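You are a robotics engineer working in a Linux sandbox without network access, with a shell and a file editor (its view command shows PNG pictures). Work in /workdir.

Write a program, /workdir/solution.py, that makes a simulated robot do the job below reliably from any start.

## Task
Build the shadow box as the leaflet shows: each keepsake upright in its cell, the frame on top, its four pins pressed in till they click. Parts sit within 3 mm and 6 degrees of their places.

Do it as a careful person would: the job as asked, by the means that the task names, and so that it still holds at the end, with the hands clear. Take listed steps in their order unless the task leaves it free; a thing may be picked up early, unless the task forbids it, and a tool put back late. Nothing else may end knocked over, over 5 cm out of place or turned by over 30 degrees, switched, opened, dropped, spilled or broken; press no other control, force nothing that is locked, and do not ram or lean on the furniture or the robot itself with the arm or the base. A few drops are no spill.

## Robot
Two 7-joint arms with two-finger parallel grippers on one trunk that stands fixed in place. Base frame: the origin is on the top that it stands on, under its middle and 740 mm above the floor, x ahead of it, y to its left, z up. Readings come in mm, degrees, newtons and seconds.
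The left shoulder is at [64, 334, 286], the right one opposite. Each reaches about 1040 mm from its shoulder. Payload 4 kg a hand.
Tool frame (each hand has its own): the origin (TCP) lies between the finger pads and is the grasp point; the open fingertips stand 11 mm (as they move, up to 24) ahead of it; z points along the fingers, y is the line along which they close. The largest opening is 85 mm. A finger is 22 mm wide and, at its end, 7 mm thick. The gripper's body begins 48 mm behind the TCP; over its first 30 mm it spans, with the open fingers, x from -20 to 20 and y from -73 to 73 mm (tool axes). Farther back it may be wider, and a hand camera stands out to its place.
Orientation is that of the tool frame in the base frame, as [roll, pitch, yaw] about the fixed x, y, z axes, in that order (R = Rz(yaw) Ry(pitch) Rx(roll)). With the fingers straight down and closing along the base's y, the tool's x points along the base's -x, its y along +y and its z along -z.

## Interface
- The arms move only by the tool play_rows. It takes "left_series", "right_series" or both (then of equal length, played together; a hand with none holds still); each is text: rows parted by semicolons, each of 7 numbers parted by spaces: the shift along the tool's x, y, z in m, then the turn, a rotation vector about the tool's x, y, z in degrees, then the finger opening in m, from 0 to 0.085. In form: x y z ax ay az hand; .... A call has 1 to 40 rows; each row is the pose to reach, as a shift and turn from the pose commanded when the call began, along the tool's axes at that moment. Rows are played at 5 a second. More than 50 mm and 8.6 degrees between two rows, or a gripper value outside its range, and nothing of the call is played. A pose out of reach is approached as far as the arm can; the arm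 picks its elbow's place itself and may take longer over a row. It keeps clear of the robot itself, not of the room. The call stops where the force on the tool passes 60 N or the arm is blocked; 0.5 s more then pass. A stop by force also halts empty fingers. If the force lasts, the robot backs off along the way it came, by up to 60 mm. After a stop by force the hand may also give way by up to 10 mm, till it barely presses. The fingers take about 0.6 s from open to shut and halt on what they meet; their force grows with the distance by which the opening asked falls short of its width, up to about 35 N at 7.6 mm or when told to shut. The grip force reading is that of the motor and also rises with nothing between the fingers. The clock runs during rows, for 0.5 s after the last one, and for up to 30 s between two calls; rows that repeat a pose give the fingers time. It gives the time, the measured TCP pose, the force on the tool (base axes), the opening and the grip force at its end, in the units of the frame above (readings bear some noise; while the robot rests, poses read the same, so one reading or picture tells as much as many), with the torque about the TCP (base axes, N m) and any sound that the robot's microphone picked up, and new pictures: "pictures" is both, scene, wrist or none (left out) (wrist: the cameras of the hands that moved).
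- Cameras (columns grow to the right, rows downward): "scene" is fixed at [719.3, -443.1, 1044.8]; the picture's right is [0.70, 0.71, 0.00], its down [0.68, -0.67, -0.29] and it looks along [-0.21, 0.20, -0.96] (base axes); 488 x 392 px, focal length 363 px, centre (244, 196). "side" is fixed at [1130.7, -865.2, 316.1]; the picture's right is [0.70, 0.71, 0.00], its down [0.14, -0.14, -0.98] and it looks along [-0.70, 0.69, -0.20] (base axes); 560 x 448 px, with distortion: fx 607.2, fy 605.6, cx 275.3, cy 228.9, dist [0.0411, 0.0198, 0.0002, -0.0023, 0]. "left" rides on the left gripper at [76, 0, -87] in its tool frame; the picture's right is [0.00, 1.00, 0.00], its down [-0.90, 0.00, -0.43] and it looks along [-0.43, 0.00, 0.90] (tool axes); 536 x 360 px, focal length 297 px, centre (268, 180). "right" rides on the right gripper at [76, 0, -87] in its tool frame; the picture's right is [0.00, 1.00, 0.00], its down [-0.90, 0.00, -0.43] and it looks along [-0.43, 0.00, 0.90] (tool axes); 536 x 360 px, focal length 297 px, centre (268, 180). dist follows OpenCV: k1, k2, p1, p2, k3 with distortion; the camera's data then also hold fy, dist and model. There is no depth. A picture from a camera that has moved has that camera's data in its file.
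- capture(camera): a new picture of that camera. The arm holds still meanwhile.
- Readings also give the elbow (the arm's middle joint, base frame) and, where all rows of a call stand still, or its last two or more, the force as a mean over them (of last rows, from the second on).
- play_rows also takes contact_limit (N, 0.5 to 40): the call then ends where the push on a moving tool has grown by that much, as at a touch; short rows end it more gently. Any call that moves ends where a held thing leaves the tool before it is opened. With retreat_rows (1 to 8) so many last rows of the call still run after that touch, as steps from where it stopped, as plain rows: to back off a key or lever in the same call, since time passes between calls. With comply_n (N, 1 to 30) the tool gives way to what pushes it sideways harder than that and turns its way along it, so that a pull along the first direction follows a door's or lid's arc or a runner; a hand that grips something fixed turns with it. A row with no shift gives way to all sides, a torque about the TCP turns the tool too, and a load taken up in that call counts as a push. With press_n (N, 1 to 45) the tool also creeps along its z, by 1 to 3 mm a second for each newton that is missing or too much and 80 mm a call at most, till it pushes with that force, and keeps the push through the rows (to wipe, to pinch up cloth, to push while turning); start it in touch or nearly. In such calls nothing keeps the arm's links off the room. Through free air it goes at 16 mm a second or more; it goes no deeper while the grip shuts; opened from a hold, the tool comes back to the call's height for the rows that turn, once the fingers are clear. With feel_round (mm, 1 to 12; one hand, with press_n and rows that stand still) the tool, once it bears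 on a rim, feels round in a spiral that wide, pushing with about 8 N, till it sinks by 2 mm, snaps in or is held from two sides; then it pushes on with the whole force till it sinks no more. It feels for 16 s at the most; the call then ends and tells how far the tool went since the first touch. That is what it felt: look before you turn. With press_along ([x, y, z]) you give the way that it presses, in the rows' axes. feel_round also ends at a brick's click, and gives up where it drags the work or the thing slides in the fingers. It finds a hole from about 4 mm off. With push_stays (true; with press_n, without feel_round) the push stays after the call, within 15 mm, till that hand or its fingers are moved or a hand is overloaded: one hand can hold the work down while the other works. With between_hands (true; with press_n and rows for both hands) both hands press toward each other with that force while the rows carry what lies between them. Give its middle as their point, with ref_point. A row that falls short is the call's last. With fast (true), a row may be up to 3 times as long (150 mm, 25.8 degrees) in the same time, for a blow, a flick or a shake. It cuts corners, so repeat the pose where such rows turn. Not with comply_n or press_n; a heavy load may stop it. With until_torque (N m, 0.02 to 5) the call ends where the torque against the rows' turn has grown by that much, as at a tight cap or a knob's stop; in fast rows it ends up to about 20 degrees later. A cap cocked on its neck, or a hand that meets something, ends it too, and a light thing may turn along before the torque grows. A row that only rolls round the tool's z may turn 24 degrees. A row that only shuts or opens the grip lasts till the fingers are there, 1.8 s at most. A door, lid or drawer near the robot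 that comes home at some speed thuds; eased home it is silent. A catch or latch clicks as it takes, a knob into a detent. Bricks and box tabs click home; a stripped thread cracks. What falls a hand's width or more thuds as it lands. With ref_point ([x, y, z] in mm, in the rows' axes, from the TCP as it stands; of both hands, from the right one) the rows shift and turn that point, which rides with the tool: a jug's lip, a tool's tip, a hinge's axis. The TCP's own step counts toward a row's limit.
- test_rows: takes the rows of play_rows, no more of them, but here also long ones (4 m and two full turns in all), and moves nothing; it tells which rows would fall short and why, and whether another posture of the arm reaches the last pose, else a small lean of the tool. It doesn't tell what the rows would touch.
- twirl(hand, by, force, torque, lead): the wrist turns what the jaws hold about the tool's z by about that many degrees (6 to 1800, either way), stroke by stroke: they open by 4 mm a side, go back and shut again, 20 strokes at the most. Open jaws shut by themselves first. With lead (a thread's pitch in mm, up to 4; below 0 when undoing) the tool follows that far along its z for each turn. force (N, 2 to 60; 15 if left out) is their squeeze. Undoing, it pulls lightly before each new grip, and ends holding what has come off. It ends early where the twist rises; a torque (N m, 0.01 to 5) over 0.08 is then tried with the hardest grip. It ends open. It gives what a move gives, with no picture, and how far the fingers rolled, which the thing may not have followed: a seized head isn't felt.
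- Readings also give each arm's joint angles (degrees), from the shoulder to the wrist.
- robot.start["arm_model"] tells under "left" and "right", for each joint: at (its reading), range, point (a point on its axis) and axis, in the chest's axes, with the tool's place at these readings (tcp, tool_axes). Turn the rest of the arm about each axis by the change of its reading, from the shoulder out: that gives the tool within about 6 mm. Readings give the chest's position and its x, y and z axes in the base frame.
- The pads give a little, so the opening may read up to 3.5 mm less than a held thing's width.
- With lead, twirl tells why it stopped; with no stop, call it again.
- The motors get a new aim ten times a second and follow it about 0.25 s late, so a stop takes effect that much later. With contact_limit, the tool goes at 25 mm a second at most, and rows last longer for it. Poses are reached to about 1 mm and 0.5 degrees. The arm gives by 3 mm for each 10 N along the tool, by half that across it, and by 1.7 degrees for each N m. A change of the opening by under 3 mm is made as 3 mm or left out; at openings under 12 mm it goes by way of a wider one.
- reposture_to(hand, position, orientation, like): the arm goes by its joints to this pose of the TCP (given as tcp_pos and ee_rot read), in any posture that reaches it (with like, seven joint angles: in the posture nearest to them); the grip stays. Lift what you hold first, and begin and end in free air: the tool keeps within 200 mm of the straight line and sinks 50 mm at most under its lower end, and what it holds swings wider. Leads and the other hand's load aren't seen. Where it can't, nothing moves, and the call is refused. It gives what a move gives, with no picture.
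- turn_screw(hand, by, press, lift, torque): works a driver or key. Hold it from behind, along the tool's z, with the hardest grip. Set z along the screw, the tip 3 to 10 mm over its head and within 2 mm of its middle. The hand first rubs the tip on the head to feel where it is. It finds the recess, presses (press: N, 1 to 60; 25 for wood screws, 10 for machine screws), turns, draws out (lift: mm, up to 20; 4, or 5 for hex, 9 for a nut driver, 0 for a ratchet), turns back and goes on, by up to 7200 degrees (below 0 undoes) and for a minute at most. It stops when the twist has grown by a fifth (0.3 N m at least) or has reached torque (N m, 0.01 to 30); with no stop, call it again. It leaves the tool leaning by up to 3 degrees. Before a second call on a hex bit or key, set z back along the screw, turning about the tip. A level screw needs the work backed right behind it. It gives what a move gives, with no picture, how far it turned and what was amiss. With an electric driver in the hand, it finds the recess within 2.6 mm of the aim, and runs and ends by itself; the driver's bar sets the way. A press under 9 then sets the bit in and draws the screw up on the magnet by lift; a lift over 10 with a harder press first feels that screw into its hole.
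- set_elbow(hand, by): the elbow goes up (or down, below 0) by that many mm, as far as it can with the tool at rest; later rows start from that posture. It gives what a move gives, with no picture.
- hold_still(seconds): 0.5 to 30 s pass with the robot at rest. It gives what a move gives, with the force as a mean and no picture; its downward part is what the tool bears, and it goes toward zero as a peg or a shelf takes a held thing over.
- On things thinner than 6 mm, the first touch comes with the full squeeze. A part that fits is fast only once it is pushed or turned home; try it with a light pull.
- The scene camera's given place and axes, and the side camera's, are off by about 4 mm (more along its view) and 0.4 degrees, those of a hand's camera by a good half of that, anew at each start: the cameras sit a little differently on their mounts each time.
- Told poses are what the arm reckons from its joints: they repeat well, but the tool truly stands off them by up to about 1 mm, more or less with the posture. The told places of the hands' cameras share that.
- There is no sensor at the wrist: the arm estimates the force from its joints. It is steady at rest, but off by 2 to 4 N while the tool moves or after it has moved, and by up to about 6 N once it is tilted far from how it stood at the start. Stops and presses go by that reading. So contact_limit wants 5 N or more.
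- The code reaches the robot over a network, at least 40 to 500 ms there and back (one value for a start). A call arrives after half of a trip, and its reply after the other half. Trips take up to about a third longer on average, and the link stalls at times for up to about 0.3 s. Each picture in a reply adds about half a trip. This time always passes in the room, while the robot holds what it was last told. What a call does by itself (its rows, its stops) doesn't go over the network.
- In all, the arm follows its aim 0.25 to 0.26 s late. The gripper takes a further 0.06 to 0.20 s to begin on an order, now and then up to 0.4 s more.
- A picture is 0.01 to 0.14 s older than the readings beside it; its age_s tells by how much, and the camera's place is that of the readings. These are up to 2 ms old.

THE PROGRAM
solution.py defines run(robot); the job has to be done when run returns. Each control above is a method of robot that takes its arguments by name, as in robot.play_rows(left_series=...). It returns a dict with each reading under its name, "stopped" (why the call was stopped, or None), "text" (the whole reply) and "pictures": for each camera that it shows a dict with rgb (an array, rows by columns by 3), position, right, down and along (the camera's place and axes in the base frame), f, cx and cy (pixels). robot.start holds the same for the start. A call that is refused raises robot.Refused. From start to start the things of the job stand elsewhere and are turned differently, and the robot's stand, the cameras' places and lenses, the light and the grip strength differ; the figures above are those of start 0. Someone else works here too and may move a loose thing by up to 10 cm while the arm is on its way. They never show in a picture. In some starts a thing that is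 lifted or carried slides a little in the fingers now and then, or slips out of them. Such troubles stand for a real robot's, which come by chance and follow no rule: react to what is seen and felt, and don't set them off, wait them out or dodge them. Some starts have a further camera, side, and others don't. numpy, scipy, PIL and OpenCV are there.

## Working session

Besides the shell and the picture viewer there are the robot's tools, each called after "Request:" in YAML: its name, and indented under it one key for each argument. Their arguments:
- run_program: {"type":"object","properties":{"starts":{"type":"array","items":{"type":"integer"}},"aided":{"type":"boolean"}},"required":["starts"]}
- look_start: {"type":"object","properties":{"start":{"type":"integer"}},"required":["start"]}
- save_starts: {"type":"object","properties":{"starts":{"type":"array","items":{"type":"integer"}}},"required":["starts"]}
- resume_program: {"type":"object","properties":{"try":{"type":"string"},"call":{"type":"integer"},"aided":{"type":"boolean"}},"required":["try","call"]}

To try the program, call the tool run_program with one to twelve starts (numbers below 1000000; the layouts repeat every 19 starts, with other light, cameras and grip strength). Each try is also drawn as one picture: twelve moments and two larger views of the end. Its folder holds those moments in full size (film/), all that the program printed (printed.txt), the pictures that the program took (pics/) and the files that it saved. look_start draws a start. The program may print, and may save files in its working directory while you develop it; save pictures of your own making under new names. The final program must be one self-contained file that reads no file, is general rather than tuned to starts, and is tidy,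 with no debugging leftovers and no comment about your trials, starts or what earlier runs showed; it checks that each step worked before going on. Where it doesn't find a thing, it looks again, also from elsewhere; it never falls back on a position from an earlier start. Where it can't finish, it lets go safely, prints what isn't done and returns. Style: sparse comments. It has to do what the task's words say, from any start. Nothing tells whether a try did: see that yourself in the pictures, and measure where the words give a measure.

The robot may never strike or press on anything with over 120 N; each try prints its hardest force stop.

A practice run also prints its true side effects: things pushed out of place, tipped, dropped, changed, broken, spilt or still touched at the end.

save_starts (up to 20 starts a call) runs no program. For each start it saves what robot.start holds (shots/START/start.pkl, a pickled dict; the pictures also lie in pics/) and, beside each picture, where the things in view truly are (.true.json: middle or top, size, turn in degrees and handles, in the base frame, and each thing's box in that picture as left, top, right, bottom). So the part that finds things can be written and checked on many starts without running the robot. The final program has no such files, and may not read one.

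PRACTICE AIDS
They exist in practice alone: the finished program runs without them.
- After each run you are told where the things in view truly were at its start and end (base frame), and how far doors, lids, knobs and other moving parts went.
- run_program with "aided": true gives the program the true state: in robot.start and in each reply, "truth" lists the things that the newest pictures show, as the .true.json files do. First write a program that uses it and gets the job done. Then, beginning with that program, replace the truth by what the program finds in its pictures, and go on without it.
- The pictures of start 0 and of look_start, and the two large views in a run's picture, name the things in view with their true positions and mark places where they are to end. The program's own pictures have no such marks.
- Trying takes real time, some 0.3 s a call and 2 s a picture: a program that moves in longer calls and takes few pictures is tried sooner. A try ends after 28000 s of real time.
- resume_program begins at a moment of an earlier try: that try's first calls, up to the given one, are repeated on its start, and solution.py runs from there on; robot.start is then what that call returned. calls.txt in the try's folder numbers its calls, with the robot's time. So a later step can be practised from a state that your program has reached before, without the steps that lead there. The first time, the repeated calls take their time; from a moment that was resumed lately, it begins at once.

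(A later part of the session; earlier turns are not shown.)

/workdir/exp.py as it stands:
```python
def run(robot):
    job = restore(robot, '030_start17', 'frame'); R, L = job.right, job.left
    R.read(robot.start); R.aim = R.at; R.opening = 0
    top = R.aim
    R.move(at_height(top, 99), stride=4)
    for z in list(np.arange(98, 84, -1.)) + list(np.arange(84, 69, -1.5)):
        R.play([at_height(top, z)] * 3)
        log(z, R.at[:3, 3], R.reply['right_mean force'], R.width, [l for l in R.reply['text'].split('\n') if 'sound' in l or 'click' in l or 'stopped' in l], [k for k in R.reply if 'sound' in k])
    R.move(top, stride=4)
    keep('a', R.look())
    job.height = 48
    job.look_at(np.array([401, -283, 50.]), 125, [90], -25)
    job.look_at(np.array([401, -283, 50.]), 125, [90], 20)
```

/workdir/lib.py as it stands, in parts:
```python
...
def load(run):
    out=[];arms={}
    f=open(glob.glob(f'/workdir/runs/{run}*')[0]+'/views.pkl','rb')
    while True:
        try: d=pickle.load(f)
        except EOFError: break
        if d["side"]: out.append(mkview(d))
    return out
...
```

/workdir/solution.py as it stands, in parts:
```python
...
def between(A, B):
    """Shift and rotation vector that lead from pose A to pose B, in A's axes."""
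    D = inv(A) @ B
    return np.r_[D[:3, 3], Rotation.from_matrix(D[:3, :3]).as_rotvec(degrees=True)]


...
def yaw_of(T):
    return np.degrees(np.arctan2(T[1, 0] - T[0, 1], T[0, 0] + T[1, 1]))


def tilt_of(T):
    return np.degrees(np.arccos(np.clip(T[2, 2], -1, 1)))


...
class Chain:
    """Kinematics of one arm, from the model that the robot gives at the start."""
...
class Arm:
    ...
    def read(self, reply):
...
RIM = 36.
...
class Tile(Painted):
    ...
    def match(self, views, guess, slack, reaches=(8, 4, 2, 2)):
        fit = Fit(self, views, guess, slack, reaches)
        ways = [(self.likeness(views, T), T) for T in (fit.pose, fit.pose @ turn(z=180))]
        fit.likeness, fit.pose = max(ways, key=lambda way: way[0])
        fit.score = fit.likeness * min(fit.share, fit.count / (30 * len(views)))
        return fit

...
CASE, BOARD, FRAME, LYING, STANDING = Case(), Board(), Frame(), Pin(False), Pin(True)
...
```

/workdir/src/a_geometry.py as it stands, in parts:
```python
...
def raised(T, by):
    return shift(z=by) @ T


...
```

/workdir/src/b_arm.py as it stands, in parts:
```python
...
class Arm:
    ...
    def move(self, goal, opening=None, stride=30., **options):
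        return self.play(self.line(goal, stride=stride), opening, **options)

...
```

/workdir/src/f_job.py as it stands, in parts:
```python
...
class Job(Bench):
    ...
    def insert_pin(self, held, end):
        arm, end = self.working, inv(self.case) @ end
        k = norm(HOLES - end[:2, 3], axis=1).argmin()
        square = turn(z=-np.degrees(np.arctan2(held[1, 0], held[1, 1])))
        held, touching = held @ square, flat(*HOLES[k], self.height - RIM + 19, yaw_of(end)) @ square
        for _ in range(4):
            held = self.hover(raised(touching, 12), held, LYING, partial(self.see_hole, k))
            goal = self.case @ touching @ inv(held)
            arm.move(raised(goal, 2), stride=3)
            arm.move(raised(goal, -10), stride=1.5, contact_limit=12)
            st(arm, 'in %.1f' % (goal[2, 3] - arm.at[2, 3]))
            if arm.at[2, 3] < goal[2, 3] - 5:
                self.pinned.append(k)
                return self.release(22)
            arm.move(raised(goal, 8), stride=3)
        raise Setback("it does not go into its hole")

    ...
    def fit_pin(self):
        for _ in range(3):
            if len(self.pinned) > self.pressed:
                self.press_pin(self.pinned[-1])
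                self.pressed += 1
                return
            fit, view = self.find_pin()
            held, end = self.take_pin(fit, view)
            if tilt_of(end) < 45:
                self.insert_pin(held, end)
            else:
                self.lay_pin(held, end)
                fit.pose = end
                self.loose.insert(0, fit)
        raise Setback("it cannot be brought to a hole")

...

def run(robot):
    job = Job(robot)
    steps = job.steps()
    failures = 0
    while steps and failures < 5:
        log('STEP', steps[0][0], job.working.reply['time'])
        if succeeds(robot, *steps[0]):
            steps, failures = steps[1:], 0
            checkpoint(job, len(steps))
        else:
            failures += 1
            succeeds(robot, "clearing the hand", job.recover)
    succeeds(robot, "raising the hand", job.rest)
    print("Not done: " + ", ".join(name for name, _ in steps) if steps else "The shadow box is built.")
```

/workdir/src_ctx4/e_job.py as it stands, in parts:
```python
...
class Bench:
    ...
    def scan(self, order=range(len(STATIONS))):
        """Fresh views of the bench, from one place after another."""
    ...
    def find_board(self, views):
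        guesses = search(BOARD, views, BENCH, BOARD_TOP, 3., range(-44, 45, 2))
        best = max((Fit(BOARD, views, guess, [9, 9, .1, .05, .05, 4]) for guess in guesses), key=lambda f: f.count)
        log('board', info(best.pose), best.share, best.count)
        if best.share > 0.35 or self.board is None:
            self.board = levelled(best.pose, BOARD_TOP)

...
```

```bash
cd /workdir && python3 - <<'E'
s=open('src/f_job.py').read()
s=s.replace('''def run(robot):
    job = Job(robot)
    steps = job.steps()
    failures = 0
''','''def work(job, steps):
    robot, failures = job.robot, 0
''')
s+='''

def run(robot):
    job = Job(robot)
    work(job, job.steps())
'''
s=s.replace('''        for _ in range(3):
            if len(self.pinned) > self.pressed:''','''        for _ in range(4):
            if len(self.pinned) > self.pressed:''')
open('src/f_job.py','w').write(s)
E
cat > dev.py <<'E'


# ---- dev
import pickle, sys
np.set_printoptions(precision=2, suppress=True, linewidth=200, legacy='1.25')
def info(T): return np.round([*T[:3, 3], yaw_of(T), tilt_of(T)], 1)
def log(*a): open('log.txt', 'a').write(' '.join(f'{x:.2f}' if isinstance(x, (float, np.floating)) else str(x) for x in a) + '\n')
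_look = Arm.look
NV = [0]
def _kept(self):
    view = _look(self)
    f = sys._getframe(1)
    name = f.f_code.co_name
    if name in ('look_at', 'hover', 'scan'): name = f.f_back.f_code.co_name + '/' + name
    name = f'{NV[0]} {name}'
    log(f'    #{name}', self.side[0], 'call', getattr(self.robot, 'n', 0)); NV[0] += 1
    pickle.dump(dict(name=name, rgb=view.rgb.astype(np.uint8), told=view.told, f=view.f, side=self.side,
        mount=self.mount, corr=self.correction, width=self.width, gain=self.gain), open('views.pkl', 'ab'))
    return view
Arm.look = _kept
_read = Arm.read
def _traced(self, reply):
    _read(self, reply)
    extra = [l for l in reply['text'].split('\n') if l.split(':')[0].replace('left_', '').replace('right_', '') not in
             ('time', 'tcp_pos', 'ee_rot', 'force', 'moment', 'grip_width', 'grip_force', 'joint angles', 'elbow', 'chest position', 'chest axes', 'stops so far', 'mean force') and 'joints allow' not in l]
    open('trace.txt', 'a').write(f"{getattr(self.robot, 'n', 0)} {reply['time']} {self.side} at {self.at[:3,3]} rot {reply[self.side+'_ee_rot']} q {self.q} F {self.force} w {self.width} {extra}\n")
Arm.read = _traced
def st(a, n=''):
    r = a.reply
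    log('  ', n, 'at', a.at[:3, 3], 'err', between(a.aim, a.at).round(1), 'F', a.force, 'w', a.width, (r['stopped'] or '')[:70], [l[:90] for l in r['text'].split('\n') if 'reach' in l or 'sound' in l or 'hear' in l] or '')
class Counting:
    """dev: counts calls so that checkpoints can be resumed"""
    def __init__(self, robot, n=0): self.r, self.n = robot, n
    def __getattr__(self, k):
        v = getattr(self.r, k)
        if k in ('start', 'Refused'): return v
        def f(**kw):
            self.n += 1
            return v(**kw)
        return f
def checkpoint(job, name):
    d = dict(job.__dict__); d['left'], d['right'] = dict(job.left.__dict__), dict(job.right.__dict__); d['working'] = job.working.side
    d['views'], d['loose'] = {}, []
    d.pop('top'); d.pop('robot')
    for s in ('left', 'right'): d[s].pop('reply'); d[s].pop('chain'); d[s].pop('robot')
    pickle.dump((job.robot.n, d), open(f'cp_{name}.pkl', 'wb')); log('    cp', name, 'call', job.robot.n)
def restore(robot, run, name):
    import glob
    n, d = pickle.load(open(glob.glob(f'/workdir/runs/{run}*/cp_{name}.pkl')[0], 'rb'))
    job = Job.__new__(Job); job.__dict__.update(d); job.robot = Counting(robot, n)
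    for s in ('left', 'right'):
        a = Arm.__new__(Arm); a.__dict__.update(d[s]); a.robot = job.robot; a.chain = Chain(robot.start, s); a.reply = robot.start; setattr(job, s, a)
    job.working = getattr(job, d['working']); job.views = {}
    job.top = FRAME if job.height > RIM else CASE
    return job
def resume(robot, run, left, count=99):
    job = restore(robot, run, left)
    work(job, job.steps()[-left:][:count])
_run = run
def run(robot): _run(Counting(robot))
E
cat > build.py <<'E'
import sys,glob,re
src=''.join(open(p).read() for p in sorted(glob.glob('/workdir/src/*.py')))
if len(sys.argv)==1:
    src=''.join(l for l in src.splitlines(True) if not re.match(r'\s*(log|st|checkpoint)\(',l))
open('/workdir/solution.py','w').write(src+''.join(open(p).read() for p in sys.argv[1:]))
import runpy; runpy.run_path('/workdir/solution.py')
E
python3 build.py && python3 -m pyflakes solution.py 2>&1 | head; python3 build.py dev.py && echo ok
rm -f runs/0[01]*/views.pkl.bak
```

```text
python3.13: No module named pyflakes
ok
```

```bash
cd /workdir && cat > exp.py <<'E'
def run(robot):
    import glob
    n, d = pickle.load(open('/workdir/runs/028_start17/cp_cal.pkl', 'rb'))
    for k, v in dict(board=None, source=None, height=RIM, pinned=[], loose=[], false=[], pressed=0).items(): d.setdefault(k, v)
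    pickle.dump((n, d), open('/workdir/runs/028_start17/cp_5.pkl', 'wb'))
    job = restore(robot, '028_start17', 5)
    job.find_board(list(job.scan((0,))))
    work(job, job.steps()[-5:])
E
python3 - <<'E'
import pickle
n, d = pickle.load(open('/workdir/runs/028_start17/cp_cal.pkl', 'rb'))
print(n, list(d))
for k, v in dict(board=None, source=None, height=36., pinned=[], loose=[], false=[], pressed=0).items(): d.setdefault(k, v)
pickle.dump((n, d), open('/workdir/runs/028_start17/cp_5.pkl', 'wb'))
E
cat > exp.py <<'E'
def run(robot):
    job = restore(robot, '028_start17', 5)
    job.find_board(list(job.scan((0,))))
    work(job, job.steps()[-5:])
E
python3 build.py dev.py exp.py
```

```text
432 ['robot', 'left', 'right', 'working', 'posts', 'case', 'views', 'calibrated', 'rack']
```

Request:
resume_program:
  try: "028_start17"
  call: 432

```text
start 17: the program ran to its end; ended at 1095 s after 170 calls; force stops 0; side effects: none; picture: runs/033_start17/film.png
truly, at the start (base frame, mm): keepsake case middle [505.0, -192.0, 18.0], turned 0.0 degrees; lighthouse tile middle [253.0, -196.0, 19.0], turned -2.0 degrees; star tile middle [337.0, -118.0, 17.0], turned 1.0 degrees; boat tile middle [179.0, -303.0, 18.0], turned -32.0 degrees; compass tile middle [167.0, -120.0, 17.0], turned 0.0 degrees; heart tile middle [363.0, -261.0, 18.0], turned 90.0 degrees; bottle tile middle [252.0, -119.0, 18.0], turned -1.0 degrees; house tile middle [254.0, -273.0, 18.0], turned 2.0 degrees; photo tile middle [338.0, -195.0, 17.0], turned -2.0 degrees; spool tile middle [108.0, -211.0, 17.0], turned 157.0 degrees; long divider middle [746.0, -339.0, 17.0], turned 0.0 degrees; short divider middle [746.0, -273.0, 17.0], turned 0.0 degrees; long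 divider middle [746.0, -306.0, 17.0], turned 0.0 degrees; short divider middle [746.0, -240.0, 17.0], turned 0.0 degrees; glazed frame middle [742.0, -107.0, 20.0], turned -22.0 degrees; corner pin middle [197.0, -68.0, 14.0], turned -136.0 degrees
truly, at the end (base frame, mm): keepsake case middle [494.0, -196.0, 18.0], turned 2.0 degrees; lighthouse tile middle [435.0, -147.0, 17.0], turned 1.0 degrees; star tile middle [493.0, -146.0, 15.0], turned 2.0 degrees; boat tile middle [550.0, -144.0, 16.0], turned 2.0 degrees; compass tile middle [435.0, -199.0, 15.0], turned 2.0 degrees; heart tile middle [494.0, -196.0, 16.0], turned 2.0 degrees; bottle tile middle [553.0, -195.0, 16.0], turned 2.0 degrees; house tile middle [437.0, -249.0, 16.0], turned 2.0 degrees; photo tile middle [496.0, -247.0, 15.0], turned 1.0 degrees; spool tile middle [554.0, -245.0, 18.0], turned 0.0 degrees; long divider middle [495.0, -222.0, 19.0], turned 2.0 degrees; short divider middle [523.0, -195.0, 19.0], turned 92.0 degrees; long divider middle [493.0, -171.0, 19.0], turned -178.0 degrees; short divider middle [465.0, -197.0, 19.0], turned 92.0 degrees; glazed frame middle [494.0, -197.0, 41.0], turned 2.0 degrees; corner pin middle [404.0, -280.0, 44.0], turned -112.0 degrees
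The shadow box is built.
```

```bash
cd /workdir && cut -c1-200 runs/033_start17/log.txt | grep -v '^    #'
```

```text
  reposture right [-15.2  61.9 -49.8  74.1  43.2  56.   23.8]
board [ 253.1 -165.6    8.     1.     0. ] 1.00 151.56
STEP the frame 791.50
  reposture right [ 38.2 -11.2  -3.2 115.4  14.4  61.3 -46.8]
frame [ 743.3 -108.9   26.5  158.4    0.5] 0.84
frame [ 743.  -108.6   26.5  158.3    0.1] 0.91
  plan right 0.87 0 16
   gripped at [776.6 -37.   42.1] err [ 0.1 -0.  -0.1  0.  -0.  -0. ] F [-0.1 -1.4  1.1] w 15.90  
  in hand [ 3.21 -0.02  0.13  0.58  0.78 -0.25] 0.92 49.00 15.90
  case moved [ 0.02 -0.26 -0.04  0.07] 0.85 94.59 [0.03 0.08 0.04]
   down at [ 495.5 -118.6   64.1] err [ 0.4 -0.8 -0.9 -0.2  0.3 -0. ] F [ 0.5  1.4 -0.2] w 15.90  
  frame on [ 2.1   0.09 11.62  0.17 -0.14  0.21] 0.90 [47.1  47.59 48.06 47.58]
    cp 4 call 459
STEP a pin 826.80
board [ 253.  -165.5    7.9    1.     0. ] 1.00 152.48
pins [(False, 200.0, -72.0, 15.0, 137, 0.84), (True, 326.0, -42.0, 31.0, 39, 0.75)]
  reposture right [ 47.7 -11.6   4.6 115.9  16.3  61.7 -49.2]
  plan right 1.82 0.67 13
  close [(False, 199.5, -70.6, 14.5, 135, 0.91)]
  plan right 2.07 0.67 13
  two views [-0.08  0.    0.03 -0.61  2.66  0.  ] 0.87
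   gripped at [209.6 -80.3  34.5] err [-0.  -0.5 -0.6  0.1 -0.1 -0.1] F [-0.4 -0.6  0.6] w 12.80  
  in hand [ 0.68  0.34 -0.45 -0.67  3.27 -0.  ] 0.84 34.24 12.80
  hole [0.32 0.64] 1.00 12.00
   in 5.9 at [ 593.5 -293.3   76.4] err [ 3.6  0.5 -2.1  0.   0.6 -0.1] F [-3.8  0.7  8.4] w 12.80  
  case moved [-0.29 -0.27 -0.11  0.1 ] 1.00 54.00 [0.11 0.22 0.08]
   pressed 4.4 at [ 591.9 -274.4   87.9] err [  2.   -0.8 -12.4  -0.2   0.5   0. ] F [-3.1 -1.  19.5] w 0.00  
   pressed -0.4 at [ 591.5 -274.6   83.1] err [  1.6  -0.5 -10.6  -0.2   0.3   0. ] F [-4.4 -2.8 18.6] w 0.00  ['heard: snap']
    cp 3 call 487
STEP a pin 876.60
  plan right 0.00 0.00 13
  close [(True, 325.4, -42.0, 31.1, 20, 0.91)]
  plan right 0.00 0.00 13
  two views [-0.03  0.04  0.77  0.02 -0.01  0.  ] 0.82
   gripped at [325.9 -41.8  56.7] err [-0.5  0.1  0.1 -0.2  0.  -0.1] F [ 0.5 -1.1  0.5] w 12.80  
  in hand [-0.02 -0.07 -0.32  0.82 -0.62 -0.  ] 0.72 35.87 12.80
  hole [0.46 0.05] 1.00 12.00
   in 5.0 at [ 583.  -113.4   86.7] err [ 0.5  0.  -5.  -0.   0.1  0.1] F [-1.3 -1.7  7.3] w 12.80  
  in hand [ 0.27 -0.19 -0.24  0.89 -1.23 -0.  ] 0.71 35.43 12.80
  hole [ 0.44 -0.51] 1.00 14.00
   in 5.8 at [ 583.6 -114.5   86.1] err [ 0.6 -0.1 -4.2 -0.1  0.1  0. ] F [-1.8 -2.4  7.7] w 12.80  
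  case moved [-0.06 -0.05  0.11 -0.23] 1.00 48.00 [0.23 0.23 0.08]
   pressed 3.9 at [ 584.5 -112.1   87.5] err [  1.7  -0.5 -11.9  -0.3   0.4   0.1] F [-2.5 -0.6 18.6] w 0.00  
   pressed 3.8 at [ 584.7 -112.    87.4] err [  1.9  -0.4 -14.8  -0.4   0.5   0.1] F [-3.7 -1.3 24.2] w 0.00  
   pressed 3.7 at [ 585.2 -111.9   87.3] err [  2.4  -0.1 -17.7  -0.4   0.5   0.2] F [-4.1 -1.7 27.2] w 0.00  
   pressed 0.1 at [ 584.8 -112.2   83.7] err [  1.9  -0.2 -17.1  -0.4   0.5   0.2] F [-6.2 -2.8 27.9] w 0.00  ['heard: snap']
    cp 2 call 517
STEP a pin 928.40
  reposture right [ -3.5  57.5 -56.4  74.9  47.9  71.9 -12.1]
board [ 253.2 -165.6    8.     0.9    0. ] 1.00 152.55
pins [(False, 114.0, -120.0, 6.0, -126, 0.45)]
  plan left 14.64 2.00 13
  close [(False, 111.0, -118.6, 6.5, -125, 0.78)]
  reposture left [ 31.4  54.8 -48.9 111.4  39.   29.6  50.9]
  plan left 11.22 4.00 13
  two views [ 0.72  0.28  0.03 -0.07  4.29 -0.  ] 0.84
   gripped at [ 105.1 -128.    27.1] err [ 0.3 -0.4 -0.3 -0.  -0.  -0. ] F [-2.2 -1.2  2.7] w 12.50  
   laid at [ 297.7 -204.9   35.7] err [-0.   0.2  0.   0.1 -0.1 -0.1] F [-1.2  0.6  3.4] w 12.50 stopped in row 6 (left hand): the force on the tool changed by as much 
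  reposture right [ 32.9 -11.1  -7.  115.3  12.8  60.8 -44.8]
  plan right 0.98 0.00 13
  close [(False, 308.8, -200.7, 14.3, -179, 0.88)]
  test_rows right hand would fall short: row 12, 13 (row 12: joint 6, 7 at its end (1 is at the shoulder); short by 3.0 mm and 11.0 degrees; another posture of the arm reaches the last pose)
  plan right 1.68 0.00 13
  two views [-0.26  0.14  0.02 -0.07 -0.91 -0.  ] 0.82
   gripped at [ 320.6 -200.8   34.3] err [-0.3  0.1 -1.   0.  -0.1  0.1] F [ 0.6 -0.5  5.5] w 12.80  
  in hand [-0.69  0.62 -0.15  0.49  5.91 -0.  ] 0.77 32.98 12.80
  hole [0.77 2.21] 1.00 10.00
   in 9.1 at [ 408.9 -301.    70.5] err [ 0.9 -0.3 -0.3 -0.1  0.3  0.1] F [-2.  -0.9  5.4] w 12.80  
  case moved [ 0.26 -0.27 -0.   -0.19] 1.00 49.00 [0.23 0.22 0.08]
   pressed -0.4 at [ 405.2 -281.4   83.2] err [ 0.2 -0.3 -7.6  0.2 -0.   0. ] F [-2.8 -1.8 17.1] w 0.00  ['heard: snap']
    cp 1 call 569
STEP a pin 1035.70
board [ 253.7 -165.4    7.9    0.9    0. ] 0.99 152.00
pins []
  reposture right [ 21.6 -11.6 -15.8 115.2  10.2  60.1 -41.3]
pins [(False, 232.0, 17.0, 6.0, 177, 0.46)]
  reposture right [ 39.1 -11.4  -2.2 115.5  14.3  61.2 -46.6]
  plan right 3.39 0.00 13
  close [(False, 231.4, 17.4, 6.4, 173, 0.77)]
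  plan right 3.36 0.00 13
  two views [ 0.05  0.13 -0.05 -0.29  2.13  0.  ] 0.64
   gripped at [243.2  16.5  26.5] err [-0.1 -0.7 -0.6  0.1 -0.1  0. ] F [0.9 0.6 3.8] w 12.80  
  in hand [ 1.02 -0.28 -0.31  0.54 -0.19  0.  ] 0.81 35.00 12.80
  hole [0.68 0.52] 1.00 10.00
   in 8.6 at [ 410.  -134.8   70.1] err [ 1.3  0.5 -0.6  0.1  0.1 -0.2] F [-1.8  0.7  6.6] w 12.80  
  case moved [-0.11 -0.37  0.   -0.35] 1.00 47.00 [0.23 0.21 0.08]
   pressed -0.5 at [ 400.5 -118.2   83.1] err [-0.3  0.5 -7.5  0.3 -0.1  0.2] F [-1.8 -2.8 19.8] w 0.00  ['heard: snap']
    cp 0 call 601
```

View /workdir/runs/033_start17/film.png

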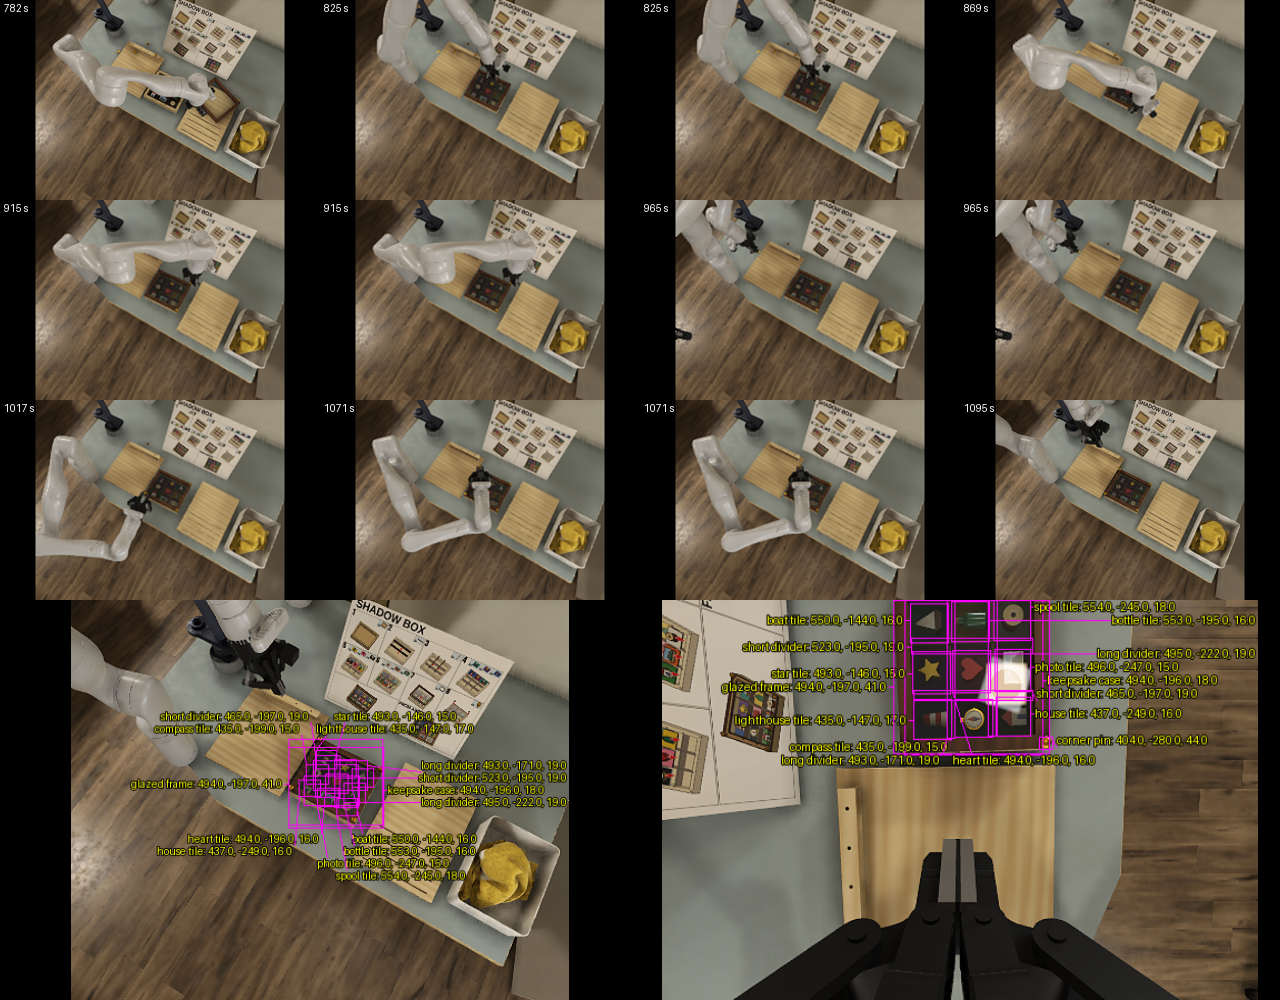

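```bash
cd /workdir && cat > ed.py <<'E'
def sub(path, old, new, n=1):
    path='/workdir/src/'+{'a':'a_geometry.py','b':'b_arm.py','c':'c_vision.py','d':'d_parts.py','e':'e_bench.py','f':'f_job.py'}[path]
    s=open(path).read()
    assert s.count(old)>=1, (path, old)
    assert n==0 or s.count(old)==1, ('many', old)
    open(path,'w').write(s.replace(old,new))
E
python3 - <<'E'
from ed import sub
sub('e','if abs(arm.q[2]) > 45 or arm.q[1] < 0:','if abs(arm.q[2]) > 60:')
sub('f','arm.move(raised(goal, -10), stride=1.5, contact_limit=12)','arm.move(raised(goal, -13), stride=1.5, contact_limit=14)')
sub('f','if arm.at[2, 3] < goal[2, 3] - 5:','if arm.at[2, 3] < goal[2, 3] - 4:')
E
python3 build.py dev.py
```

```text
(no output)
```

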